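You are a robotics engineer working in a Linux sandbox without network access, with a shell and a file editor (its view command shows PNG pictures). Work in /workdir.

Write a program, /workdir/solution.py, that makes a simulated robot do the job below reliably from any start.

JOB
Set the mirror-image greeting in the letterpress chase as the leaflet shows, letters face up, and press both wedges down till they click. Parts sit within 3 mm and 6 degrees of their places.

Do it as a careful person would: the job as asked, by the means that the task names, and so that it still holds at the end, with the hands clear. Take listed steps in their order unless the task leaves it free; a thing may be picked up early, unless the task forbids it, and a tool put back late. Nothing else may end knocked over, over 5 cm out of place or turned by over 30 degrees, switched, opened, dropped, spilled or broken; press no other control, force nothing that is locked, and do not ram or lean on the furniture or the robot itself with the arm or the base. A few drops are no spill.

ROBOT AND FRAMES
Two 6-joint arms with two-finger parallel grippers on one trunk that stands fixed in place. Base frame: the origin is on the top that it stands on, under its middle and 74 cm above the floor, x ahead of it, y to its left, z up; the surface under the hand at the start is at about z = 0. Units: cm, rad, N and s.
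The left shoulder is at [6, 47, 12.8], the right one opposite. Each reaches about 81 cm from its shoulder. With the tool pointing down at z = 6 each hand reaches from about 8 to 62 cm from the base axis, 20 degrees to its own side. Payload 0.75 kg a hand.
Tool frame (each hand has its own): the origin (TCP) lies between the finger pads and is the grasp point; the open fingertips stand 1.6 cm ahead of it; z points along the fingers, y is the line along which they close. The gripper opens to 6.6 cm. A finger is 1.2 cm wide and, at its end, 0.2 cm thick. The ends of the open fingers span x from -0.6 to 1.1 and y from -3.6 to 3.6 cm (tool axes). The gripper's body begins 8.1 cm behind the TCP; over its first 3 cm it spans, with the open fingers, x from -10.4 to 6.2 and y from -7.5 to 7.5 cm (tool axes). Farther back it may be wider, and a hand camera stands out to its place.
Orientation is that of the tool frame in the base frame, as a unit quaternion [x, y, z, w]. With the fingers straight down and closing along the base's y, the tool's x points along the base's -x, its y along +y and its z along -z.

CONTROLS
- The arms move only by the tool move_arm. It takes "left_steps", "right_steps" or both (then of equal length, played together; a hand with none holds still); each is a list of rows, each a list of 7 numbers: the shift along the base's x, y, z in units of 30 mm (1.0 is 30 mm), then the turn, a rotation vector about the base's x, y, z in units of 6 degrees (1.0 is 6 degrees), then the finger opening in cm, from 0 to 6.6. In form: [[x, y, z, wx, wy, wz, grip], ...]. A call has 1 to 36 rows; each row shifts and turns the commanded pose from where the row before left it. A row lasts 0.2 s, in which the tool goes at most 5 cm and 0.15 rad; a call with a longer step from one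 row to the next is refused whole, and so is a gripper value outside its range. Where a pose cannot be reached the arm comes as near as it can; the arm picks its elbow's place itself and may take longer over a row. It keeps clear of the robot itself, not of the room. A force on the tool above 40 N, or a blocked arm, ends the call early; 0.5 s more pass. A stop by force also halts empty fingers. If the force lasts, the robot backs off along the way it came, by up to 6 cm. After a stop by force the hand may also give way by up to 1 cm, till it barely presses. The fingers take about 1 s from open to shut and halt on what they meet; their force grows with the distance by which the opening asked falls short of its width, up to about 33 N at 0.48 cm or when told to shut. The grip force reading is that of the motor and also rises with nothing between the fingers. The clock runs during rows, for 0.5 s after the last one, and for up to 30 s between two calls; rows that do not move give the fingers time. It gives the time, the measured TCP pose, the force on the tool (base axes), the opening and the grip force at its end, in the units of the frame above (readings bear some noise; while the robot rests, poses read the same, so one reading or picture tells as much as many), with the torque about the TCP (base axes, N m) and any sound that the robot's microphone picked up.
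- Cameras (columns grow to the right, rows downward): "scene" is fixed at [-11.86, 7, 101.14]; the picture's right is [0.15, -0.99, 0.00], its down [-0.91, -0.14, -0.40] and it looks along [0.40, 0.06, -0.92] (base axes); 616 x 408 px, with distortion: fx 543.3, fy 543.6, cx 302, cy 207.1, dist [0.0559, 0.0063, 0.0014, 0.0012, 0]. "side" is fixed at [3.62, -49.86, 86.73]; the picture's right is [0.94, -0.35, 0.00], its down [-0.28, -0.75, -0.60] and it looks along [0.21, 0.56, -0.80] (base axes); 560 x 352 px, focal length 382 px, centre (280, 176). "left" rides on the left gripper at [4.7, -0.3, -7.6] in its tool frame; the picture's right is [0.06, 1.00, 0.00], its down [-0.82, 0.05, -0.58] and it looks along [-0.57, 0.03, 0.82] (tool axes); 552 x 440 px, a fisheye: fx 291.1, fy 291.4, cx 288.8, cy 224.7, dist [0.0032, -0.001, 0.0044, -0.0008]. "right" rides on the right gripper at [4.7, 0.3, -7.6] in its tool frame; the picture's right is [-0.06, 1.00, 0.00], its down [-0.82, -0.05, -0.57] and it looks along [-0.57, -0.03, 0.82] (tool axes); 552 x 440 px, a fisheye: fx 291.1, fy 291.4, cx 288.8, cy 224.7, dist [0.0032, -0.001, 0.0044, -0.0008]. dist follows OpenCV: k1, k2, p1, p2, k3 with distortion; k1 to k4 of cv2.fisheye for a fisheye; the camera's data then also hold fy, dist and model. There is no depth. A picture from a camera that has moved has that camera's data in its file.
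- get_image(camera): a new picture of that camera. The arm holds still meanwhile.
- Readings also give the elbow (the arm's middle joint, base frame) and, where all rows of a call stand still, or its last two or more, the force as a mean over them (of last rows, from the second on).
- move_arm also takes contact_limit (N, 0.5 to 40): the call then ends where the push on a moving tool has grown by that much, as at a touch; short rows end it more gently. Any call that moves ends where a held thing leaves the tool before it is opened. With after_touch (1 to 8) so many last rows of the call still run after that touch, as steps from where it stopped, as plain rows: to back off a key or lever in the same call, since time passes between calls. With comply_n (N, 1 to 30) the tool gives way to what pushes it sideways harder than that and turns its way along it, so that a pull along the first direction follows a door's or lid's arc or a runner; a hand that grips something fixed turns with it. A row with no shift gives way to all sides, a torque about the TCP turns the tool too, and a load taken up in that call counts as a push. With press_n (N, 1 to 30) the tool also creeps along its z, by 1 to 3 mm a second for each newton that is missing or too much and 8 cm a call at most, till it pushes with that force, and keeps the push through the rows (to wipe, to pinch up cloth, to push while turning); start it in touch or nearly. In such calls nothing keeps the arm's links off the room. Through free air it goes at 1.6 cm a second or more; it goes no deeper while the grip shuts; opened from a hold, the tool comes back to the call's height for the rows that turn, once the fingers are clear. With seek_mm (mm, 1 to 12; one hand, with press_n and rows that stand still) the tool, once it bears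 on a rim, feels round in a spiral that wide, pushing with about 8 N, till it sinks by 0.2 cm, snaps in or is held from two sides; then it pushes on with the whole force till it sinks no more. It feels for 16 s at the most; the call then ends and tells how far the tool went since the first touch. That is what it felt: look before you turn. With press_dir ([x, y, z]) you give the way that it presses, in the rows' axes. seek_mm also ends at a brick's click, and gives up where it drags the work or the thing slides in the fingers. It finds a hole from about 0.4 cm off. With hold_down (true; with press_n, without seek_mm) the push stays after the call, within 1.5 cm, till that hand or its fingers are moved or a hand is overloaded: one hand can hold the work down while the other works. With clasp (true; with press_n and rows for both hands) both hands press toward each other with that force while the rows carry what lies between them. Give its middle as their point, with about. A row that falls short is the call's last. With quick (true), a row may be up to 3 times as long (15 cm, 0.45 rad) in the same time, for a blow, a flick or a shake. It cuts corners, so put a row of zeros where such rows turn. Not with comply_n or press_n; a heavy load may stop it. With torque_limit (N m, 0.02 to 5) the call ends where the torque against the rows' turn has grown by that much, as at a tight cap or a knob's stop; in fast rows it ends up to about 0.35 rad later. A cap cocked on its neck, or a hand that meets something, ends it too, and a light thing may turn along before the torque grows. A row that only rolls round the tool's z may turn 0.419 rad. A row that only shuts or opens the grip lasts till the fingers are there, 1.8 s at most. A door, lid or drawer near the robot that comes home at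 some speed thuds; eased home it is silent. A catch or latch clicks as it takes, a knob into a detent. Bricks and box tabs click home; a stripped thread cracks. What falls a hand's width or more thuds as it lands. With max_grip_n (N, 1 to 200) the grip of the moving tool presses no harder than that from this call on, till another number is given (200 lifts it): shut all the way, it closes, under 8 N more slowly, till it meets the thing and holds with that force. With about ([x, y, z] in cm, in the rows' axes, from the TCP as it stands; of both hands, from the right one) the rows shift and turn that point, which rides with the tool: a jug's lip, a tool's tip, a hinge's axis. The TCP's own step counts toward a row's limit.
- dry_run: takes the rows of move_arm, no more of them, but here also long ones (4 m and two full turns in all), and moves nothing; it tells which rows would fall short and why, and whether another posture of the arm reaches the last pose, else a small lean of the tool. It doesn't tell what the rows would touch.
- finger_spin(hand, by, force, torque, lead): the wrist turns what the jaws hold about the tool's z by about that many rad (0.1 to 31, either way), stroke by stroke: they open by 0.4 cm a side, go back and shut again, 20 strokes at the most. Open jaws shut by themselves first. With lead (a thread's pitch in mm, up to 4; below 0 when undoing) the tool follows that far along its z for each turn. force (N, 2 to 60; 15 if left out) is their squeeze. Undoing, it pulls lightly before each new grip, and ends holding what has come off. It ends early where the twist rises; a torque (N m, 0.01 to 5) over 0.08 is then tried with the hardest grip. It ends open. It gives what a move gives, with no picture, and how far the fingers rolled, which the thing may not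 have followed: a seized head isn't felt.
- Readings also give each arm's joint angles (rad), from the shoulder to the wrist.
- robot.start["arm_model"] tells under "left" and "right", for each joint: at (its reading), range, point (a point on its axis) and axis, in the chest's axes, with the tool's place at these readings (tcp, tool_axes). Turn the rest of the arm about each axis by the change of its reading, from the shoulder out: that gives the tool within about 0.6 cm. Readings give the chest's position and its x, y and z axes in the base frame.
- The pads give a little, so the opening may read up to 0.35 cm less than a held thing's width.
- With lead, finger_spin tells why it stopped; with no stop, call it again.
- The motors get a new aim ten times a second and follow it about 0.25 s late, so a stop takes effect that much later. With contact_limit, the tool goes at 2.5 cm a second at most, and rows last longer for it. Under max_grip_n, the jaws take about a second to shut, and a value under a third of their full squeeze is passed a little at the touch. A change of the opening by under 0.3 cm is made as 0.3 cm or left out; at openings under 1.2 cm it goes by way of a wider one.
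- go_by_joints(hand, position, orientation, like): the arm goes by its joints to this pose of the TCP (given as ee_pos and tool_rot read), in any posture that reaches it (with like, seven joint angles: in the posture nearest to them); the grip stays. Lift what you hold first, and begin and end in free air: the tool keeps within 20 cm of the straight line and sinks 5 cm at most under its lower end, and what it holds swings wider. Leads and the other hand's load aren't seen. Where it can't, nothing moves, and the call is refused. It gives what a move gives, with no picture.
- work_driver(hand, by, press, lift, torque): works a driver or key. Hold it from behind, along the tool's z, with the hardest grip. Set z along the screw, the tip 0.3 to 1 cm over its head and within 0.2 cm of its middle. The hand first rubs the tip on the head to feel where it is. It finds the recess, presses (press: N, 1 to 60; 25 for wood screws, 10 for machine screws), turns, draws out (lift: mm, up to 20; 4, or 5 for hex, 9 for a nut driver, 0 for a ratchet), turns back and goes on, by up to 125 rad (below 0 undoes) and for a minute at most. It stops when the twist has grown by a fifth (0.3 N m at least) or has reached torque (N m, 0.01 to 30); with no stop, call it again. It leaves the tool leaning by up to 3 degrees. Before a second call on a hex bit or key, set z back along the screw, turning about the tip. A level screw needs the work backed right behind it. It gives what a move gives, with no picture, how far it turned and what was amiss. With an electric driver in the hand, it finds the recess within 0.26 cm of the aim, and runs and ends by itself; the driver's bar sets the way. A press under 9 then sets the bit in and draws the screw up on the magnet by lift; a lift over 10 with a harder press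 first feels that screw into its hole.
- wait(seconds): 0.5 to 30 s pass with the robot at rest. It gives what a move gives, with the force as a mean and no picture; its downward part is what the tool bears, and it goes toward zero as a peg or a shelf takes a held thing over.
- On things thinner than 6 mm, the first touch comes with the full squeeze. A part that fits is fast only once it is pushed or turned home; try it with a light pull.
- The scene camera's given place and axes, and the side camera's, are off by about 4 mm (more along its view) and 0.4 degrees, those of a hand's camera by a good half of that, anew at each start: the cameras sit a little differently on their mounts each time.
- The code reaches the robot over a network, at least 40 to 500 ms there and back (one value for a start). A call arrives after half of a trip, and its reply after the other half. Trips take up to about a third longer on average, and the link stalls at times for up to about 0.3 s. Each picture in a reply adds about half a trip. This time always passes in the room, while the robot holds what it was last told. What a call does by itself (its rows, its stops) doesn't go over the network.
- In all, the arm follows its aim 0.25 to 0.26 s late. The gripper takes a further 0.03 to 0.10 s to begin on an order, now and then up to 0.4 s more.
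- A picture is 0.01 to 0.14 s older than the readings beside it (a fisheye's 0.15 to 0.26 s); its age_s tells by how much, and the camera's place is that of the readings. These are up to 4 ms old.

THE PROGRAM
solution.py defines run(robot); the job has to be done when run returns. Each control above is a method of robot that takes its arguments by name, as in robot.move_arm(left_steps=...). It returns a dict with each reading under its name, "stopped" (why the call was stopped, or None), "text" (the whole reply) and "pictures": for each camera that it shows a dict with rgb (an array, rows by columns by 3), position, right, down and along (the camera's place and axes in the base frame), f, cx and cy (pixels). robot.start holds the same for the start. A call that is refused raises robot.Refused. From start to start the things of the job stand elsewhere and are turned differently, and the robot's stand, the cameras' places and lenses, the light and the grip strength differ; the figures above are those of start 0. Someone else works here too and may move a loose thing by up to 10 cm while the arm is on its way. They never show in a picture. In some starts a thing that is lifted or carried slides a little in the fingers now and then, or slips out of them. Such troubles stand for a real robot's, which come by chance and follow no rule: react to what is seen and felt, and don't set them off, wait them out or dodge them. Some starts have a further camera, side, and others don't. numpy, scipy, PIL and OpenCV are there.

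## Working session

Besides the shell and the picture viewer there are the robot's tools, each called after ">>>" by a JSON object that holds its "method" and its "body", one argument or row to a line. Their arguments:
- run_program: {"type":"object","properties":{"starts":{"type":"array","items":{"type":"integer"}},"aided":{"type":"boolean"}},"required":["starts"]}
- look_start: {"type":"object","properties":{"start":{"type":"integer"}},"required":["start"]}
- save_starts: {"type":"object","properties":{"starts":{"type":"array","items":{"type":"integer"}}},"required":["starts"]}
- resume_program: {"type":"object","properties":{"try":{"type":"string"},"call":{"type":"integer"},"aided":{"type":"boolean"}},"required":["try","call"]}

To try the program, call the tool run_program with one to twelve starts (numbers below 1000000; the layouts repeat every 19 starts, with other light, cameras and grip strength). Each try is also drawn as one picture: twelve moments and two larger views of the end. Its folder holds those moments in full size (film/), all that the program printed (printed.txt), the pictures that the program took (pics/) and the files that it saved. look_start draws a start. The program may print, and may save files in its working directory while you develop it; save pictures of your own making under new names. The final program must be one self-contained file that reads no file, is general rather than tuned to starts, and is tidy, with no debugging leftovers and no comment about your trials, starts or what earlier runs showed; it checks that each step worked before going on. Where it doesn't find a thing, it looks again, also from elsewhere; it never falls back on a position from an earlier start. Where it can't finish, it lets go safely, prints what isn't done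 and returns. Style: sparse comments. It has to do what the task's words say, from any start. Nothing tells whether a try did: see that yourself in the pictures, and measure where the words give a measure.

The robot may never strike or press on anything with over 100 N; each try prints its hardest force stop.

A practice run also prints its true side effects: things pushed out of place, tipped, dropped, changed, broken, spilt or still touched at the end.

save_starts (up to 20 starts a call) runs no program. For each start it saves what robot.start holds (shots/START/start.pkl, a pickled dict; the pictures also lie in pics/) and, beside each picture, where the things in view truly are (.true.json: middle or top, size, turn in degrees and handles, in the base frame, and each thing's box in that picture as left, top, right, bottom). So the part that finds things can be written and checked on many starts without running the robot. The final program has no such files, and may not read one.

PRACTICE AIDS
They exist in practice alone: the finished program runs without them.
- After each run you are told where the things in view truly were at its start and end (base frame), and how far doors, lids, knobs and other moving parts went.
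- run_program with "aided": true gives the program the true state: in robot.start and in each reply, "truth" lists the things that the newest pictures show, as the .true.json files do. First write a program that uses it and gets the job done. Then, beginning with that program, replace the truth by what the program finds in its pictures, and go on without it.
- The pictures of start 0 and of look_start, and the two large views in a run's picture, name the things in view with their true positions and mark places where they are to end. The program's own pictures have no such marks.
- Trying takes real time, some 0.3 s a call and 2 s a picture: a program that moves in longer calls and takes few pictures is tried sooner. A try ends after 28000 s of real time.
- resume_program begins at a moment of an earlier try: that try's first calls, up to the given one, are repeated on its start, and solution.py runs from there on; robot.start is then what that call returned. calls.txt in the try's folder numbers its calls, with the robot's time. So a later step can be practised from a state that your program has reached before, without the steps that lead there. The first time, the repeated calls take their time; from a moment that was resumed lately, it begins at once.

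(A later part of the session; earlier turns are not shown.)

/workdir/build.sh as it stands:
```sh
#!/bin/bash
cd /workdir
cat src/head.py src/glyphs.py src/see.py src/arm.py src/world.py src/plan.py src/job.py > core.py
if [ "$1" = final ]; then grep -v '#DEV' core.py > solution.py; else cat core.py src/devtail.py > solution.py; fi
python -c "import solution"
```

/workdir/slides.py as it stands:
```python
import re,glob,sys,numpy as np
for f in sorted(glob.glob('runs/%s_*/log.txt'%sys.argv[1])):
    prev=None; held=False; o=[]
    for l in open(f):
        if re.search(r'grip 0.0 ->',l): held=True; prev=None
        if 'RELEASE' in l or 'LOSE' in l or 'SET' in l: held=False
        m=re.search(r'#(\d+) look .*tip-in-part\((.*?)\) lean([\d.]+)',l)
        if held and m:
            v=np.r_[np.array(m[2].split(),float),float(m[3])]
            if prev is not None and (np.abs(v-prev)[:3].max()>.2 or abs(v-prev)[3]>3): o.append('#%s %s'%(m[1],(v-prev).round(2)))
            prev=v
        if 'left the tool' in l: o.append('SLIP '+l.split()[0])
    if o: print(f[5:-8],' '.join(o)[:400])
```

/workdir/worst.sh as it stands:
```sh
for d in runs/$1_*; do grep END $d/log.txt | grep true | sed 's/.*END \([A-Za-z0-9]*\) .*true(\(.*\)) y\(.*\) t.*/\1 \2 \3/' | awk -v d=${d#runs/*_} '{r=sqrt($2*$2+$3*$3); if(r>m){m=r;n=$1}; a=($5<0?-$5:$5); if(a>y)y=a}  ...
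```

>>> {"method": "run_program", "body": {
  "starts": [104,105,113,114,115,116,117,118,119,120,121,123],
  "aided": true
}}

```text
start 104: the program ran to its end; ended at 601 s after 439 calls; force stops 0; side effects: none; picture: runs/016_start104/film.png
truly, at the start (base frame, cm): letterpress chase middle [22.1, 4.9, 1.0], turned -71.0 degrees; type letter k block middle [43.8, 29.6, 1.2], turned 90.0 degrees; type letter n block middle [42.8, 46.0, 1.2], turned -94.0 degrees; type letter a block middle [19.9, 41.2, 1.2], turned -156.0 degrees; type letter h block middle [27.5, 37.5, 1.2], turned -85.0 degrees; type letter t block middle [35.5, -12.5, 1.2], turned -29.0 degrees; heart ornament middle [46.8, 37.5, 1.2], turned 16.0 degrees; type letter u block middle [35.5, 14.9, 1.2], turned -149.0 degrees; type letter o block middle [35.9, 37.2, 1.2], turned -147.0 degrees; type letter y block middle [41.0, 13.6, 1.2], turned -43.0 degrees; flower ornament middle [20.7, 32.5, 1.2], turned -154.0 degrees; long spacing bar middle [13.6, -14.4, 0.8], turned 170.0 degrees; long spacing bar middle [36.4, -0.5, 0.8], turned -91.0 degrees; short spacing bar middle [43.7, -15.5, 0.8], turned 109.0 degrees; long locking wedge middle [44.2, 6.4, 1.1], turned 54.0 degrees; short locking wedge middle [24.7, -15.1, 1.1], turned 72.0 degrees
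truly, at the end (base frame, cm): letterpress chase middle [22.1, 4.9, 1.0], turned -71.0 degrees; type letter k block middle [24.1, 12.8, 2.0], turned -71.0 degrees; type letter n block middle [24.9, 10.4, 2.0], turned -71.0 degrees; type letter a block middle [25.7, 8.1, 2.0], turned -71.0 degrees; type letter h block middle [26.5, 5.7, 2.0], turned -71.0 degrees; type letter t block middle [27.3, 3.5, 2.0], turned -71.0 degrees; heart ornament middle [19.7, 11.3, 2.0], turned -71.0 degrees; type letter u block middle [20.5, 9.0, 2.0], turned -71.0 degrees; type letter o block middle [21.2, 6.9, 2.0], turned 109.0 degrees; type letter y block middle [21.9, 4.9, 2.0], turned -71.0 degrees; flower ornament middle [22.8, 2.4, 2.0], turned -71.0 degrees; long spacing bar middle [19.1, 6.1, 1.6], turned 109.0 degrees; long spacing bar middle [23.4, 7.6, 1.6], turned -71.0 degrees; short spacing bar middle [24.9, 0.8, 1.6], turned 19.0 degrees; long locking wedge middle [17.1, 5.3, 1.9], turned 109.0 degrees; short locking wedge middle [25.6, -1.3, 1.9], turned 108.0 degrees
Done: the form is set and both wedges have clicked.
calls 439 sim 601 real 494 cpu 57

start 105: the program ran to its end; ended at 842 s after 576 calls; force stops 0; side effects: none; picture: runs/016_start105/film.png
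truly, at the start (base frame, cm): letterpress chase middle [37.8, 4.4, 1.0], turned -121.0 degrees; type letter k block middle [23.7, 27.9, 1.2], turned 172.0 degrees; type letter n block middle [26.4, 35.2, 1.2], turned -103.0 degrees; type letter a block middle [31.3, 21.2, 1.2], turned -36.0 degrees; type letter h block middle [42.2, 31.6, 1.2], turned -70.0 degrees; type letter t block middle [12.2, 8.3, 1.2], turned -41.0 degrees; heart ornament middle [34.6, 34.3, 1.2], turned 53.0 degrees; type letter u block middle [46.8, 20.5, 1.2], turned 73.0 degrees; type letter o block middle [41.7, 38.4, 1.2], turned 36.0 degrees; type letter y block middle [37.8, 23.1, 1.2], turned 116.0 degrees; flower ornament middle [19.6, 3.0, 1.2], turned -14.0 degrees; long spacing bar middle [25.1, -25.3, 0.8], turned 7.0 degrees; long spacing bar middle [46.5, -15.9, 0.8], turned -87.0 degrees; short spacing bar middle [19.4, -8.6, 0.8], turned -122.0 degrees; long locking wedge middle [35.0, -14.4, 1.1], turned 27.0 degrees; short locking wedge middle [17.4, -18.0, 1.1], turned 97.0 degrees
truly, at the end (base frame, cm): letterpress chase middle [37.8, 4.4, 1.0], turned -121.0 degrees; type letter k block middle [45.1, 8.0, 2.0], turned -121.0 degrees; type letter n block middle [43.8, 5.7, 2.0], turned -121.0 degrees; type letter a block middle [42.5, 3.7, 2.0], turned -121.0 degrees; type letter h block middle [41.2, 1.5, 2.0], turned -121.0 degrees; type letter t block middle [40.0, -0.5, 2.0], turned -121.0 degrees; heart ornament middle [41.2, 10.4, 2.0], turned -121.0 degrees; type letter u block middle [39.9, 8.2, 2.0], turned -121.0 degrees; type letter o block middle [38.8, 6.4, 2.0], turned 59.0 degrees; type letter y block middle [37.6, 4.5, 2.0], turned -121.0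 degrees; flower ornament middle [36.3, 2.4, 2.0], turned 59.0 degrees; long spacing bar middle [36.7, 7.5, 1.6], turned 59.0 degrees; long spacing bar middle [40.7, 5.1, 1.6], turned -121.0 degrees; short spacing bar middle [36.4, -0.4, 1.6], turned -31.0 degrees; long locking wedge middle [34.9, 8.6, 1.9], turned 58.0 degrees; short locking wedge middle [35.2, -2.2, 1.9], turned -121.0 degrees
Done: the form is set and both wedges have clicked.
calls 576 sim 842 real 696 cpu 81

start 113: the program ran to its end; ended at 694 s after 490 calls; force stops 0; side effects: none; picture: runs/016_start113/film.png
truly, at the start (base frame, cm): letterpress chase middle [21.9, 0.0, 1.0], turned -90.0 degrees; type letter k block middle [12.3, -16.7, 1.2], turned 84.0 degrees; type letter n block middle [37.7, -0.7, 1.2], turned -168.0 degrees; type letter a block middle [34.9, 29.3, 1.2], turned -96.0 degrees; type letter h block middle [16.2, 35.9, 1.2], turned 23.0 degrees; type letter t block middle [36.0, 15.7, 1.2], turned -99.0 degrees; heart ornament middle [8.7, 6.5, 1.2], turned 138.0 degrees; type letter u block middle [29.7, 20.0, 1.2], turned 15.0 degrees; type letter o block middle [16.7, 14.5, 1.2], turned 142.0 degrees; type letter y block middle [24.8, 30.4, 1.2], turned 16.0 degrees; flower ornament middle [8.4, -3.5, 1.2], turned 121.0 degrees; long spacing bar middle [23.0, -30.9, 0.8], turned -3.0 degrees; long spacing bar middle [37.3, -21.3, 0.8], turned 98.0 degrees; short spacing bar middle [20.3, -14.4, 0.8], turned -33.0 degrees; long locking wedge middle [20.9, -21.9, 1.1], turned -25.0 degrees; short locking wedge middle [35.6, -6.8, 1.1], turned 90.0 degrees
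truly, at the end (base frame, cm): letterpress chase middle [21.9, 0.0, 1.0], turned -90.0 degrees; type letter k block middle [26.3, 6.9, 2.0], turned -90.0 degrees; type letter n block middle [26.3, 4.3, 2.0], turned -90.0 degrees; type letter a block middle [26.3, 1.8, 2.0], turned -90.0 degrees; type letter h block middle [26.3, -0.7, 2.0], turned 90.0 degrees; type letter t block middle [26.3, -3.0, 2.0], turned -90.0 degrees; heart ornament middle [21.7, 6.8, 2.0], turned -90.0 degrees; type letter u block middle [21.7, 4.4, 2.0], turned -90.0 degrees; type letter o block middle [21.7, 2.2, 2.0], turned 90.0 degrees; type letter y block middle [21.7, 0.0, 2.0], turned -90.0 degrees; flower ornament middle [21.7, -2.5, 2.0], turned -90.0 degrees; long spacing bar middle [19.3, 2.1, 1.6], turned 90.0 degrees; long spacing bar middle [24.0, 2.1, 1.6], turned 90.0 degrees; short spacing bar middle [23.2, -4.8, 1.6], turned -180.0 degrees; long locking wedge middle [17.2, 2.0, 1.9], turned 90.0 degrees; short locking wedge middle [23.1, -7.0, 1.9], turned -89.0 degrees
Done: the form is set and both wedges have clicked.
calls 490 sim 694 real 597 cpu 67

start 114: the program ran to its end; ended at 678 s after 452 calls; force stops 0; side effects: none; picture: runs/016_start114/film.png
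truly, at the start (base frame, cm): letterpress chase middle [33.0, -1.2, 1.0], turned -95.0 degrees; type letter k block middle [42.8, 28.1, 1.2], turned -162.0 degrees; type letter n block middle [50.6, 30.7, 1.2], turned 90.0 degrees; type letter a block middle [19.4, 37.4, 1.2], turned -25.0 degrees; type letter h block middle [17.7, 12.8, 1.2], turned -48.0 degrees; type letter t block middle [36.7, 16.2, 1.2], turned -40.0 degrees; heart ornament middle [12.7, 20.0, 1.2], turned 39.0 degrees; type letter u block middle [13.1, 25.7, 1.2], turned -13.0 degrees; type letter o block middle [28.6, 22.3, 1.2], turned -144.0 degrees; type letter y block middle [46.7, 7.7, 1.2], turned -7.0 degrees; flower ornament middle [45.7, -11.1, 1.2], turned -171.0 degrees; long spacing bar middle [9.6, -20.2, 0.8], turned -107.0 degrees; long spacing bar middle [38.3, -20.3, 0.8], turned -137.0 degrees; short spacing bar middle [37.1, -27.7, 0.8], turned -177.0 degrees; long locking wedge middle [26.7, -16.8, 1.1], turned 20.0 degrees; short locking wedge middle [17.0, 2.3, 1.1], turned -48.0 degrees
truly, at the end (base frame, cm): letterpress chase middle [33.0, -1.2, 1.0], turned -95.0 degrees; type letter k block middle [38.0, 5.2, 2.0], turned -95.0 degrees; type letter n block middle [37.7, 2.6, 2.0], turned -95.0 degrees; type letter a block middle [37.5, 0.2, 2.0], turned -95.0 degrees; type letter h block middle [37.3, -2.3, 2.0], turned 85.0 degrees; type letter t block middle [37.1, -4.6, 2.0], turned -95.0 degrees; heart ornament middle [33.3, 5.6, 2.0], turned -95.0 degrees; type letter u block middle [33.1, 3.1, 2.0], turned -95.0 degrees; type letter o block middle [32.9, 1.0, 2.0], turned 85.0 degrees; type letter y block middle [32.7, -1.2, 2.0], turned -95.0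 degrees; flower ornament middle [32.5, -3.7, 2.0], turned -95.0 degrees; long spacing bar middle [35.2, 0.7, 1.6], turned 85.0 degrees; long spacing bar middle [30.6, 1.1, 1.6], turned -95.0 degrees; short spacing bar middle [33.8, -6.2, 1.6], turned 175.0 degrees; long locking wedge middle [28.5, 1.2, 1.9], turned 86.0 degrees; short locking wedge middle [33.6, -8.3, 1.9], turned -95.0 degrees
Done: the form is set and both wedges have clicked.
calls 452 sim 678 real 548 cpu 61

start 115: the program ran to its end; ended at 772 s after 493 calls; force stops 0; side effects: none; picture: runs/016_start115/film.png
truly, at the start (base frame, cm): letterpress chase middle [15.8, 12.8, 1.0], turned 10.0 degrees; type letter k block middle [22.9, 25.7, 1.2], turned 165.0 degrees; type letter n block middle [43.4, 32.8, 1.2], turned 170.0 degrees; type letter a block middle [29.0, 34.1, 1.2], turned -9.0 degrees; type letter h block middle [48.7, 36.0, 1.2], turned -106.0 degrees; type letter t block middle [28.6, 24.8, 1.2], turned 72.0 degrees; heart ornament middle [36.7, 16.3, 1.2], turned -77.0 degrees; type letter u block middle [12.7, 25.2, 1.2], turned 121.0 degrees; type letter o block middle [35.2, 42.4, 1.2], turned -154.0 degrees; type letter y block middle [23.7, 33.7, 1.2], turned 70.0 degrees; flower ornament middle [39.3, 7.6, 1.2], turned 95.0 degrees; long spacing bar middle [30.9, -6.6, 0.8], turned -35.0 degrees; long spacing bar middle [30.7, 15.7, 0.8], turned -107.0 degrees; short spacing bar middle [47.1, -18.2, 0.8], turned -135.0 degrees; long locking wedge middle [31.6, 3.8, 1.1], turned -71.0 degrees; short locking wedge middle [21.1, -11.7, 1.1], turned 11.0 degrees
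truly, at the end (base frame, cm): letterpress chase middle [15.8, 12.8, 1.0], turned 10.0 degrees; type letter k block middle [8.3, 16.0, 2.0], turned 10.0 degrees; type letter n block middle [10.9, 16.4, 2.0], turned 10.0 degrees; type letter a block middle [13.2, 16.8, 2.0], turned 10.0 degrees; type letter h block middle [15.7, 17.3, 2.0], turned -170.0 degrees; type letter t block middle [18.0, 17.6, 2.0], turned 10.0 degrees; heart ornament middle [9.1, 11.5, 2.0], turned 10.0 degrees; type letter u block middle [11.5, 11.9, 2.0], turned 10.0 degrees; type letter o block middle [13.7, 12.2, 2.0], turned -170.0 degrees; type letter y block middle [15.8, 12.6, 2.0], turned 10.0 degrees; flower ornament middle [18.3, 13.0, 2.0], turned 10.0 degrees; long spacing bar middle [13.4, 14.5, 1.6], turned -170.0 degrees; long spacing bar middle [14.1, 10.0, 1.6], turned 10.0 degrees; short spacing bar middle [20.3, 14.9, 1.6], turned -80.0 degrees; long locking wedge middle [14.6, 7.9, 1.9], turned 10.0 degrees; short locking wedge middle [22.4, 15.2, 1.9], turned 9.0 degrees
Done: the form is set and both wedges have clicked.
calls 493 sim 772 real 665 cpu 65

start 116: the program ran to its end; ended at 647 s after 480 calls; force stops 0; side effects: none; picture: runs/016_start116/film.png
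truly, at the start (base frame, cm): letterpress chase middle [29.1, -0.7, 1.0], turned 29.0 degrees; type letter k block middle [41.7, 20.8, 1.2], turned -123.0 degrees; type letter n block middle [34.4, 19.3, 1.2], turned -169.0 degrees; type letter a block middle [22.3, 14.9, 1.2], turned 72.0 degrees; type letter h block middle [41.2, 13.9, 1.2], turned 74.0 degrees; type letter t block middle [29.3, 15.2, 1.2], turned 58.0 degrees; heart ornament middle [23.0, 28.7, 1.2], turned 153.0 degrees; type letter u block middle [11.6, 30.1, 1.2], turned 90.0 degrees; type letter o block middle [34.7, 34.1, 1.2], turned 88.0 degrees; type letter y block middle [45.0, -1.9, 1.2], turned 144.0 degrees; flower ornament middle [41.1, 31.4, 1.2], turned 77.0 degrees; long spacing bar middle [29.6, -31.4, 0.8], turned -7.0 degrees; long spacing bar middle [44.7, -16.5, 0.8], turned 88.0 degrees; short spacing bar middle [60.0, -25.6, 0.8], turned 28.0 degrees; long locking wedge middle [33.5, -18.4, 1.1], turned -93.0 degrees; short locking wedge middle [22.6, -23.4, 1.1], turned 105.0 degrees
truly, at the end (base frame, cm): letterpress chase middle [29.1, -0.7, 1.0], turned 29.0 degrees; type letter k block middle [21.0, -0.1, 2.0], turned 29.0 degrees; type letter n block middle [23.3, 1.1, 2.0], turned 29.0 degrees; type letter a block middle [25.4, 2.3, 2.0], turned 29.0 degrees; type letter h block middle [27.6, 3.5, 2.0], turned 29.0 degrees; type letter t block middle [29.6, 4.6, 2.0], turned 29.0 degrees; heart ornament middle [23.2, -4.1, 2.0], turned 29.0 degrees; type letter u block middle [25.4, -3.0, 2.0], turned 29.0 degrees; type letter o block middle [27.3, -1.9, 2.0], turned -151.0 degrees; type letter y block middle [29.2, -0.9, 2.0], turned 29.0 degrees; flower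 ornament middle [31.4, 0.3, 2.0], turned -151.0 degrees; long spacing bar middle [28.5, -3.9, 1.6], turned 29.0 degrees; long spacing bar middle [26.3, 0.2, 1.6], turned 29.0 degrees; short spacing bar middle [32.8, 2.8, 1.6], turned 119.0 degrees; long locking wedge middle [29.5, -5.7, 1.9], turned -152.0 degrees; short locking wedge middle [34.6, 3.7, 1.9], turned 29.0 degrees
Done: the form is set and both wedges have clicked.
calls 480 sim 647 real 531 cpu 57

start 117: the program ran to its end; ended at 792 s after 503 calls; force stops 0; side effects: none; picture: runs/016_start117/film.png
truly, at the start (base frame, cm): letterpress chase middle [28.6, 5.8, 1.0], turned -155.0 degrees; type letter k block middle [47.3, 36.0, 1.2], turned 117.0 degrees; type letter n block middle [46.6, -3.9, 1.2], turned -120.0 degrees; type letter a block middle [13.2, 14.9, 1.2], turned -14.0 degrees; type letter h block middle [45.9, 30.6, 1.2], turned 105.0 degrees; type letter t block middle [19.7, 34.8, 1.2], turned -150.0 degrees; heart ornament middle [26.0, 29.6, 1.2], turned -158.0 degrees; type letter u block middle [34.2, 20.4, 1.2], turned 110.0 degrees; type letter o block middle [19.2, -13.9, 1.2], turned 3.0 degrees; type letter y block middle [41.6, 22.7, 1.2], turned 141.0 degrees; flower ornament middle [17.5, 21.3, 1.2], turned 76.0 degrees; long spacing bar middle [33.4, -22.7, 0.8], turned -4.0 degrees; long spacing bar middle [51.1, -31.0, 0.8], turned -2.0 degrees; short spacing bar middle [42.3, -12.1, 0.8], turned 176.0 degrees; long locking wedge middle [15.4, -23.3, 1.1], turned 104.0 degrees; short locking wedge middle [27.3, -30.1, 1.1], turned 158.0 degrees
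truly, at the end (base frame, cm): letterpress chase middle [28.6, 5.8, 1.0], turned -155.0 degrees; type letter k block middle [36.7, 4.8, 2.0], turned -155.0 degrees; type letter n block middle [34.3, 3.6, 2.0], turned -155.0 degrees; type letter a block middle [32.1, 2.6, 2.0], turned -155.0 degrees; type letter h block middle [29.9, 1.6, 2.0], turned -155.0 degrees; type letter t block middle [27.8, 0.6, 2.0], turned -155.0 degrees; heart ornament middle [34.7, 8.9, 2.0], turned -155.0 degrees; type letter u block middle [32.4, 7.8, 2.0], turned -155.0 degrees; type letter o block middle [30.5, 6.9, 2.0], turned -155.0 degrees; type letter y block middle [28.5, 6.0, 2.0], turned -155.0 degrees; flower ornament middle [26.2, 4.9, 2.0], turned -155.0 degrees; long spacing bar middle [31.4, 4.8, 1.6], turned -155.0 degrees; long spacing bar middle [29.4, 9.0, 1.6], turned 25.0 degrees; short spacing bar middle [24.7, 2.6, 1.6], turned -63.0 degrees; long locking wedge middle [28.5, 10.9, 1.9], turned -155.0 degrees; short locking wedge middle [22.8, 1.7, 1.9], turned 26.0 degrees
Done: the form is set and both wedges have clicked.
calls 503 sim 792 real 631 cpu 60

start 118: the program ran to its end; ended at 810 s after 461 calls; force stops 0; side effects: none; picture: runs/016_start118/film.png
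truly, at the start (base frame, cm): letterpress chase middle [33.3, 3.1, 1.0], turned -85.0 degrees; type letter k block middle [13.2, 12.1, 1.2], turned -20.0 degrees; type letter n block middle [31.4, 35.7, 1.2], turned 61.0 degrees; type letter a block middle [47.6, -3.6, 1.2], turned -95.0 degrees; type letter h block middle [56.2, 33.2, 1.2], turned -122.0 degrees; type letter t block middle [49.5, 28.3, 1.2], turned 138.0 degrees; heart ornament middle [20.5, -5.2, 1.2], turned -40.0 degrees; type letter u block middle [27.1, 22.8, 1.2], turned 97.0 degrees; type letter o block middle [21.9, -17.1, 1.2], turned -86.0 degrees; type letter y block middle [43.9, 17.5, 1.2], turned -122.0 degrees; flower ornament middle [44.1, 26.5, 1.2], turned -42.0 degrees; long spacing bar middle [42.2, -32.2, 0.8], turned 179.0 degrees; long spacing bar middle [42.4, -22.6, 0.8], turned 170.0 degrees; short spacing bar middle [45.0, -14.7, 0.8], turned -63.0 degrees; long locking wedge middle [31.6, -26.1, 1.1], turned -133.0 degrees; short locking wedge middle [25.2, -11.7, 1.1], turned -118.0 degrees
truly, at the end (base frame, cm): letterpress chase middle [33.7, 3.1, 1.0], turned -85.0 degrees; type letter k block middle [37.4, 10.3, 2.0], turned -85.0 degrees; type letter n block middle [37.6, 7.7, 2.0], turned -85.0 degrees; type letter a block middle [37.9, 5.3, 2.0], turned -85.0 degrees; type letter h block middle [38.1, 2.8, 2.0], turned 95.0 degrees; type letter t block middle [38.3, 0.5, 2.0], turned -85.0 degrees; heart ornament middle [32.8, 9.8, 2.0], turned -85.0 degrees; type letter u block middle [33.1, 7.4, 2.0], turned -85.0 degrees; type letter o block middle [33.3, 5.2, 2.0], turned 95.0 degrees; type letter y block middle [33.5, 3.0, 2.0], turned -85.0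 degrees; flower ornament middle [33.7, 0.5, 2.0], turned -85.0 degrees; long spacing bar middle [31.0, 4.9, 1.6], turned 95.0 degrees; long spacing bar middle [35.6, 5.3, 1.6], turned 95.0 degrees; short spacing bar middle [35.4, -1.6, 1.6], turned -175.0 degrees; long locking wedge middle [28.8, 4.6, 1.9], turned 96.0 degrees; short locking wedge middle [35.5, -3.8, 1.9], turned -85.0 degrees
Done: the form is set and both wedges have clicked.
calls 461 sim 810 real 783 cpu 63

start 119: the program ran to its end; ended at 661 s after 494 calls; force stops 0; side effects: none; picture: runs/016_start119/film.png
truly, at the start (base frame, cm): letterpress chase middle [24.1, -1.4, 1.0], turned -84.0 degrees; type letter k block middle [51.0, 29.9, 1.2], turned -55.0 degrees; type letter n block middle [45.3, 29.7, 1.2], turned 38.0 degrees; type letter a block middle [27.9, 15.4, 1.2], turned 178.0 degrees; type letter h block middle [45.9, -4.9, 1.2], turned 53.0 degrees; type letter t block middle [25.0, 27.1, 1.2], turned -44.0 degrees; heart ornament middle [35.6, 7.6, 1.2], turned -88.0 degrees; type letter u block middle [44.1, 20.2, 1.2], turned -84.0 degrees; type letter o block middle [33.5, 37.1, 1.2], turned 106.0 degrees; type letter y block middle [24.3, 33.3, 1.2], turned 91.0 degrees; flower ornament middle [22.4, 19.5, 1.2], turned -84.0 degrees; long spacing bar middle [29.5, -15.1, 0.8], turned -10.0 degrees; long spacing bar middle [41.7, -29.6, 0.8], turned 173.0 degrees; short spacing bar middle [44.7, -12.1, 0.8], turned -161.0 degrees; long locking wedge middle [9.9, -15.4, 1.1], turned 166.0 degrees; short locking wedge middle [39.1, -4.7, 1.1], turned 18.0 degrees
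truly, at the end (base frame, cm): letterpress chase middle [24.1, -1.4, 1.0], turned -84.0 degrees; type letter k block middle [27.7, 5.9, 2.0], turned -84.0 degrees; type letter n block middle [28.0, 3.3, 2.0], turned -84.0 degrees; type letter a block middle [28.3, 0.9, 2.0], turned -84.0 degrees; type letter h block middle [28.6, -1.5, 2.0], turned 96.0 degrees; type letter t block middle [28.8, -3.8, 2.0], turned -84.0 degrees; heart ornament middle [23.1, 5.4, 2.0], turned -84.0 degrees; type letter u block middle [23.4, 2.9, 2.0], turned -84.0 degrees; type letter o block middle [23.7, 0.8, 2.0], turned 96.0 degrees; type letter y block middle [23.9, -1.4, 2.0], turned -84.0 degrees; flower ornament middle [24.2, -3.9, 2.0], turned -84.0 degrees; long spacing bar middle [26.0, 0.9, 1.6], turned 96.0 degrees; long spacing bar middle [21.4, 0.4, 1.6], turned 96.0 degrees; short spacing bar middle [25.9, -6.0, 1.6], turned 6.0 degrees; long locking wedge middle [19.3, 0.1, 1.9], turned 96.0 degrees; short locking wedge middle [26.1, -8.2, 1.9], turned 96.0 degrees
Done: the form is set and both wedges have clicked.
calls 494 sim 661 real 594 cpu 71

start 120: the program ran to its end; ended at 863 s after 525 calls; force stops 0; side effects: none; picture: runs/016_start120/film.png
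truly, at the start (base frame, cm): letterpress chase middle [18.2, 11.0, 1.0], turned 178.0 degrees; type letter k block middle [20.2, 23.1, 1.2], turned -81.0 degrees; type letter n block middle [33.8, 10.2, 1.2], turned 103.0 degrees; type letter a block middle [35.3, 35.4, 1.2], turned 10.0 degrees; type letter h block middle [46.3, 9.5, 1.2], turned 136.0 degrees; type letter t block middle [33.3, 15.2, 1.2], turned 115.0 degrees; heart ornament middle [25.8, 35.5, 1.2], turned 54.0 degrees; type letter u block middle [17.7, -5.3, 1.2], turned -118.0 degrees; type letter o block middle [47.9, 22.5, 1.2], turned 22.0 degrees; type letter y block middle [48.2, 40.1, 1.2], turned 49.0 degrees; flower ornament middle [6.2, 23.3, 1.2], turned -88.0 degrees; long spacing bar middle [35.9, -11.9, 0.8], turned -87.0 degrees; long spacing bar middle [40.2, 1.5, 0.8], turned 84.0 degrees; short spacing bar middle [41.7, -13.4, 0.8], turned -65.0 degrees; long locking wedge middle [30.7, -20.4, 1.1], turned 75.0 degrees; short locking wedge middle [43.8, -29.7, 1.1], turned -82.0 degrees
truly, at the end (base frame, cm): letterpress chase middle [18.2, 11.0, 1.0], turned 178.0 degrees; type letter k block middle [24.9, 6.3, 2.0], turned 178.0 degrees; type letter n block middle [22.3, 6.4, 2.0], turned 178.0 degrees; type letter a block middle [19.8, 6.5, 2.0], turned 178.0 degrees; type letter h block middle [17.4, 6.6, 2.0], turned 178.0 degrees; type letter t block middle [15.0, 6.7, 2.0], turned 178.0 degrees; heart ornament middle [25.0, 10.9, 2.0], turned 178.0 degrees; type letter u block middle [22.6, 11.0, 2.0], turned 178.0 degrees; type letter o block middle [20.4, 11.1, 2.0], turned 178.0 degrees; type letter y block middle [18.2, 11.2, 2.0], turned 178.0 degrees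; flower ornament middle [15.7, 11.3, 2.0], turned -2.0 degrees; long spacing bar middle [20.4, 13.4, 1.6], turned -2.0 degrees; long spacing bar middle [20.2, 8.8, 1.6], turned -2.0 degrees; short spacing bar middle [13.3, 9.9, 1.6], turned -92.0 degrees; long locking wedge middle [20.4, 15.6, 1.9], turned 178.0 degrees; short locking wedge middle [11.2, 10.0, 1.9], turned -1.0 degrees
Done: the form is set and both wedges have clicked.
calls 525 sim 863 real 695 cpu 68

start 121: the program ran to its end; ended at 763 s after 575 calls; force stops 0; side effects: none; picture: runs/016_start121/film.png
truly, at the start (base frame, cm): letterpress chase middle [31.7, 7.1, 1.0], turned 180.0 degrees; type letter k block middle [27.6, 31.2, 1.2], turned 124.0 degrees; type letter n block middle [12.6, 27.2, 1.2], turned 117.0 degrees; type letter a block middle [44.2, 20.1, 1.2], turned -112.0 degrees; type letter h block middle [14.4, 2.6, 1.2], turned 93.0 degrees; type letter t block middle [29.4, 42.5, 1.2], turned 58.0 degrees; heart ornament middle [23.9, 41.8, 1.2], turned 52.0 degrees; type letter u block middle [16.6, 9.2, 1.2], turned -117.0 degrees; type letter o block middle [33.3, 31.8, 1.2], turned 60.0 degrees; type letter y block middle [37.4, 23.1, 1.2], turned -112.0 degrees; flower ornament middle [7.6, 4.4, 1.2], turned -58.0 degrees; long spacing bar middle [12.3, -15.4, 0.8], turned -79.0 degrees; long spacing bar middle [35.2, -20.6, 0.8], turned 32.0 degrees; short spacing bar middle [40.2, -7.9, 0.8], turned 114.0 degrees; long locking wedge middle [29.0, -13.4, 1.1], turned -172.0 degrees; short locking wedge middle [23.6, -23.3, 1.1], turned -170.0 degrees
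truly, at the end (base frame, cm): letterpress chase middle [31.7, 7.1, 1.0], turned 180.0 degrees; type letter k block middle [38.5, 2.7, 2.0], turned 180.0 degrees; type letter n block middle [35.9, 2.7, 2.0], turned 180.0 degrees; type letter a block middle [33.5, 2.7, 2.0], turned 180.0 degrees; type letter h block middle [31.0, 2.7, 2.0], turned 180.0 degrees; type letter t block middle [28.7, 2.7, 2.0], turned 180.0 degrees; heart ornament middle [38.5, 7.3, 2.0], turned 180.0 degrees; type letter u block middle [36.0, 7.3, 2.0], turned 180.0 degrees; type letter o block middle [33.8, 7.3, 2.0], turned 180.0 degrees; type letter y block middle [31.7, 7.3, 2.0], turned 180.0 degrees; flower ornament middle [29.1, 7.3, 2.0], turned 0.0 degrees; long spacing bar middle [33.8, 9.6, 1.6], turned 0.0 degrees; long spacing bar middle [33.7, 5.0, 1.6], turned 0.0 degrees; short spacing bar middle [26.8, 5.8, 1.6], turned -91.0 degrees; long locking wedge middle [33.7, 11.7, 1.9], turned 0.0 degrees; short locking wedge middle [24.7, 5.9, 1.9], turned 0.0 degrees
Done: the form is set and both wedges have clicked.
calls 575 sim 763 real 655 cpu 71

start 123: the program ran to its end; ended at 819 s after 478 calls; force stops 0; side effects: none; picture: runs/016_start123/film.png
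truly, at the start (base frame, cm): letterpress chase middle [22.1, 4.9, 1.0], turned -71.0 degrees; type letter k block middle [43.8, 29.6, 1.2], turned 90.0 degrees; type letter n block middle [42.8, 46.0, 1.2], turned -94.0 degrees; type letter a block middle [19.9, 41.2, 1.2], turned -156.0 degrees; type letter h block middle [27.5, 37.5, 1.2], turned -85.0 degrees; type letter t block middle [35.5, -12.5, 1.2], turned -29.0 degrees; heart ornament middle [46.8, 37.5, 1.2], turned 16.0 degrees; type letter u block middle [35.5, 14.9, 1.2], turned -149.0 degrees; type letter o block middle [35.9, 37.2, 1.2], turned -147.0 degrees; type letter y block middle [41.0, 13.6, 1.2], turned -43.0 degrees; flower ornament middle [20.7, 32.5, 1.2], turned -154.0 degrees; long spacing bar middle [13.6, -14.4, 0.8], turned 170.0 degrees; long spacing bar middle [36.4, -0.5, 0.8], turned -91.0 degrees; short spacing bar middle [43.7, -15.5, 0.8], turned 109.0 degrees; long locking wedge middle [44.2, 6.4, 1.1], turned 54.0 degrees; short locking wedge middle [24.7, -15.1, 1.1], turned 72.0 degrees
truly, at the end (base frame, cm): letterpress chase middle [22.1, 4.9, 1.0], turned -71.0 degrees; type letter k block middle [24.1, 12.8, 2.0], turned -71.0 degrees; type letter n block middle [24.9, 10.4, 2.0], turned -71.0 degrees; type letter a block middle [25.7, 8.1, 2.0], turned -71.0 degrees; type letter h block middle [26.5, 5.7, 2.0], turned -71.0 degrees; type letter t block middle [27.3, 3.6, 2.0], turned -71.0 degrees; heart ornament middle [19.7, 11.3, 2.0], turned -71.0 degrees; type letter u block middle [20.5, 9.0, 2.0], turned -71.0 degrees; type letter o block middle [21.2, 6.9, 2.0], turned 109.0 degrees; type letter y block middle [21.9, 4.9, 2.0], turned -71.0 degrees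; flower ornament middle [22.8, 2.5, 2.0], turned -71.0 degrees; long spacing bar middle [19.1, 6.1, 1.6], turned 109.0 degrees; long spacing bar middle [23.4, 7.6, 1.6], turned -71.0 degrees; short spacing bar middle [24.9, 0.8, 1.6], turned 19.0 degrees; long locking wedge middle [17.1, 5.3, 1.9], turned 108.0 degrees; short locking wedge middle [25.6, -1.3, 1.9], turned 109.0 degrees
Done: the form is set and both wedges have clicked.
calls 478 sim 819 real 646 cpu 61
```

```bash
cd /workdir && cp -r src src_v6 && bash worst.sh 016; python sumlog.py 016 | cut -c1-400; python slides.py 016 | tail -20; ./build.sh final; wc solution.py; awk 'length>125' solution.py | wc -l; python -m pyflakes solution.py 2>&1 | head
```

```text
start104:w2 0.12/1  start105:w2 0.11/1  start113:b2 0.11/1  start114:b3 0.14/1  start115:he 0.08/1  start116:b3 0.15/1  start117:b3 0.12/2  start118:w1 0.19/1  start119:H 0.10/0  start120:A 0.09/1  start121:b1 0.11/1  start123:w2 0.12/1  
016_start104 OVERVIEW@2 | K@34 pl i | N@56 pl i | A@77 pl PUT_DOWN@87 pl i | H@117 pl i | T@138 pr i | b1@161 pr i | he@184 sh pl i | U@215 pl i | O@236 pl i | Y@257 pl i | fl@278 pl i | b2@300 pr i | b3@322 sh pr i | w1@355 sh pl i | w2@386 pr i sh | PRESS SNAP | PRESS SNAP ?
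016_start105 OVERVIEW@2 | K@31 pl i | N@56 pl i | A@78 pl i | H@99 pl i | T@122 pr i [134 stopped in row 12 (right hand): the held thing left the tool; the commanded pose is now th] LOSE@135 ? pl u142 CONFIRM@142 ? pr pl u164 CONFIRM@164 ? pl pl u184 CONFIRM@184 ? pl u197 i u199 u201 u203 u205 ABANDON@205 PUT_DOWN@205 pl PUT_DOWN@223 pr i | b1@254 pr i | he@279 sh pl i | U@313 pl PUT_DOWN@323 pl i
016_start113 OVERVIEW@2 | K@32 pr i | N@54 pr i | A@78 pl i | H@102 [dry] pl PUT_DOWN@114 pl i | T@143 pl PUT_DOWN@153 pl i | b1@182 pr i | he@205 sh [dry] pl i | U@244 pl i | O@265 pl i | Y@286 pl i | fl@307 pr i | b2@330 pr PUT_DOWN@340 [341 right hand out of reach, approached as far as the arm can: row 34 (row 34: the arm is stre] ABANDON@342 PUT_DOWN@342 pl i | b3@379 sh pr i | w1@410 sh pr i 
016_start114 OVERVIEW@2 | K@37 pl i | N@59 pl u69 i | A@80 pl PUT_DOWN@90 pr i | H@120 pl i | T@142 pl i | b1@164 pr i | he@187 sh pl i | U@219 pl i | O@245 pl i | Y@266 pl i | fl@291 pr i | b2@314 pr i | b3@337 sh pr i | w1@369 sh pr i | w2@402 pr i sh | PRESS SNAP | PRESS SNAP ?
016_start115 OVERVIEW@2 OVERVIEW@34 | K@63 pl i | N@87 pl i | A@110 pl i | H@134 pl i | T@159 pl i | b1@182 pl i | he@206 sh pl i | U@242 pl i | O@263 pl i | Y@285 pl i | fl@306 pl i | b2@327 sh pl i | b3@360 sh pr i | w1@397 sh pl i | w2@430 sh pl i sh | PRESS SNAP | PRESS SNAP ?
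016_start116 OVERVIEW@2 | K@36 pl i | N@60 pl i | A@82 pl i | H@104 pl i | T@125 pl i | b1@147 pr i | he@173 sh pl i | U@208 pl i | O@231 pl i | Y@254 sh pl i | fl@293 pl i | b2@315 sh pr i | b3@349 sh pr i | w1@383 sh sh pr i | w2@427 pr i sh | PRESS SNAP | PRESS SNAP ?
016_start117 OVERVIEW@2 | K@32 pl i | N@54 pr i | A@77 pl i | H@102 pl i | T@123 pl i | b1@145 pr i | he@168 sh pl i | U@203 sh pl i | O@235 pr i | Y@260 pl i | fl@283 pl i | b2@305 pr i | b3@332 sh pr i | w1@370 sh sh sh sh sh pr i | w2@450 [dry] pr i sh | PRESS SNAP | PRESS SNAP ?
016_start118 OVERVIEW@2 OVERVIEW@35 | K@41 pl i | N@62 pl i | A@83 pr i | H@107 sh pl i | T@145 pl i | b1@169 pr i | he@191 sh pl i | U@225 pl i | O@247 pr i | Y@269 pl i | fl@293 pl i | b2@317 pr i | b3@341 sh pr i | w1@376 sh pr i | w2@408 pr i sh | PRESS SNAP | PRESS SNAP ?
016_start119 OVERVIEW@2 OVERVIEW@26 | K@44 pl u50 CONFIRM@50 ? u53 ? u55 ? u58 LOSE@58 ? ? pl u72 i | N@85 pl i | A@106 pl i | H@128 pr i | T@150 pl i | b1@174 pr i | he@197 sh pl i | U@229 pl i | O@253 pl i | Y@275 pl i | fl@300 pl i | b2@322 sh sh pr i | b3@368 sh pr i | w1@401 sh sh pr i | w2@444 pr i sh | PRESS SNAP | PRESS SNAP ?
016_start120 OVERVIEW@2 OVERVIEW@38 | K@44 pl i | N@65 pl i | A@86 pl i | H@107 pl i | T@129 pl i | b1@151 pl i | he@172 sh pl i | U@206 pl i | O@228 pl i | Y@249 pl i | fl@271 pl i | b2@294 sh pr PUT_DOWN@318 pl i | b3@349 sh pr i | w1@382 sh sh sh pr u424 CONFIRM@424 ? u426 ? u428 ? u430 LOSE@430 ? pr PUT_DOWN@442 pl i | w2@471 pr i sh | PRESS SNAP | PRESS SNAP ?
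016_start121 OVERVIEW@2 OVERVIEW@32 | K@55 pl i | N@77 pl PUT_DOWN@87 pl i | A@118 pl PUT_DOWN@130 pl i | H@159 pl i | T@180 pl i | b1@205 pr i | he@231 sh pl i | U@265 pl i | O@289 pl i | Y@312 pl i | fl@336 pl [343 left hand out of reach, approached as far as the arm can: row 3 (row 3: the arm would meet] [345 left hand out of reach, approached as far as the arm can: row 1 (row 1: the arm would 
016_start123 OVERVIEW@2 | K@31 pl i | N@53 pl i | A@74 pl PUT_DOWN@86 pl i | H@117 pl i | T@138 pr i | b1@162 pr i | he@187 sh sh pl i | U@234 pl i | O@255 pl i | Y@277 pl i | fl@300 pl i | b2@321 sh pr i | b3@353 sh pr i | w1@390 sh pl i | w2@424 pr i sh | PRESS SNAP | PRESS SNAP ?
016_start105 #44 [ 0.02 -0.01  0.68  2.9 ] SLIP #134 #207 [0.07 0.   0.34 0.7 ]
016_start116 #49 [ 0.01 -0.01  0.6  -0.7 ]
016_start117 #318 [-0.09  0.02  0.22  3.4 ] #328 [ 0.08 -0.02  0.21 -0.9 ]
 1684 10092 81484 solution.py
3
python3.13: No module named pyflakes
```

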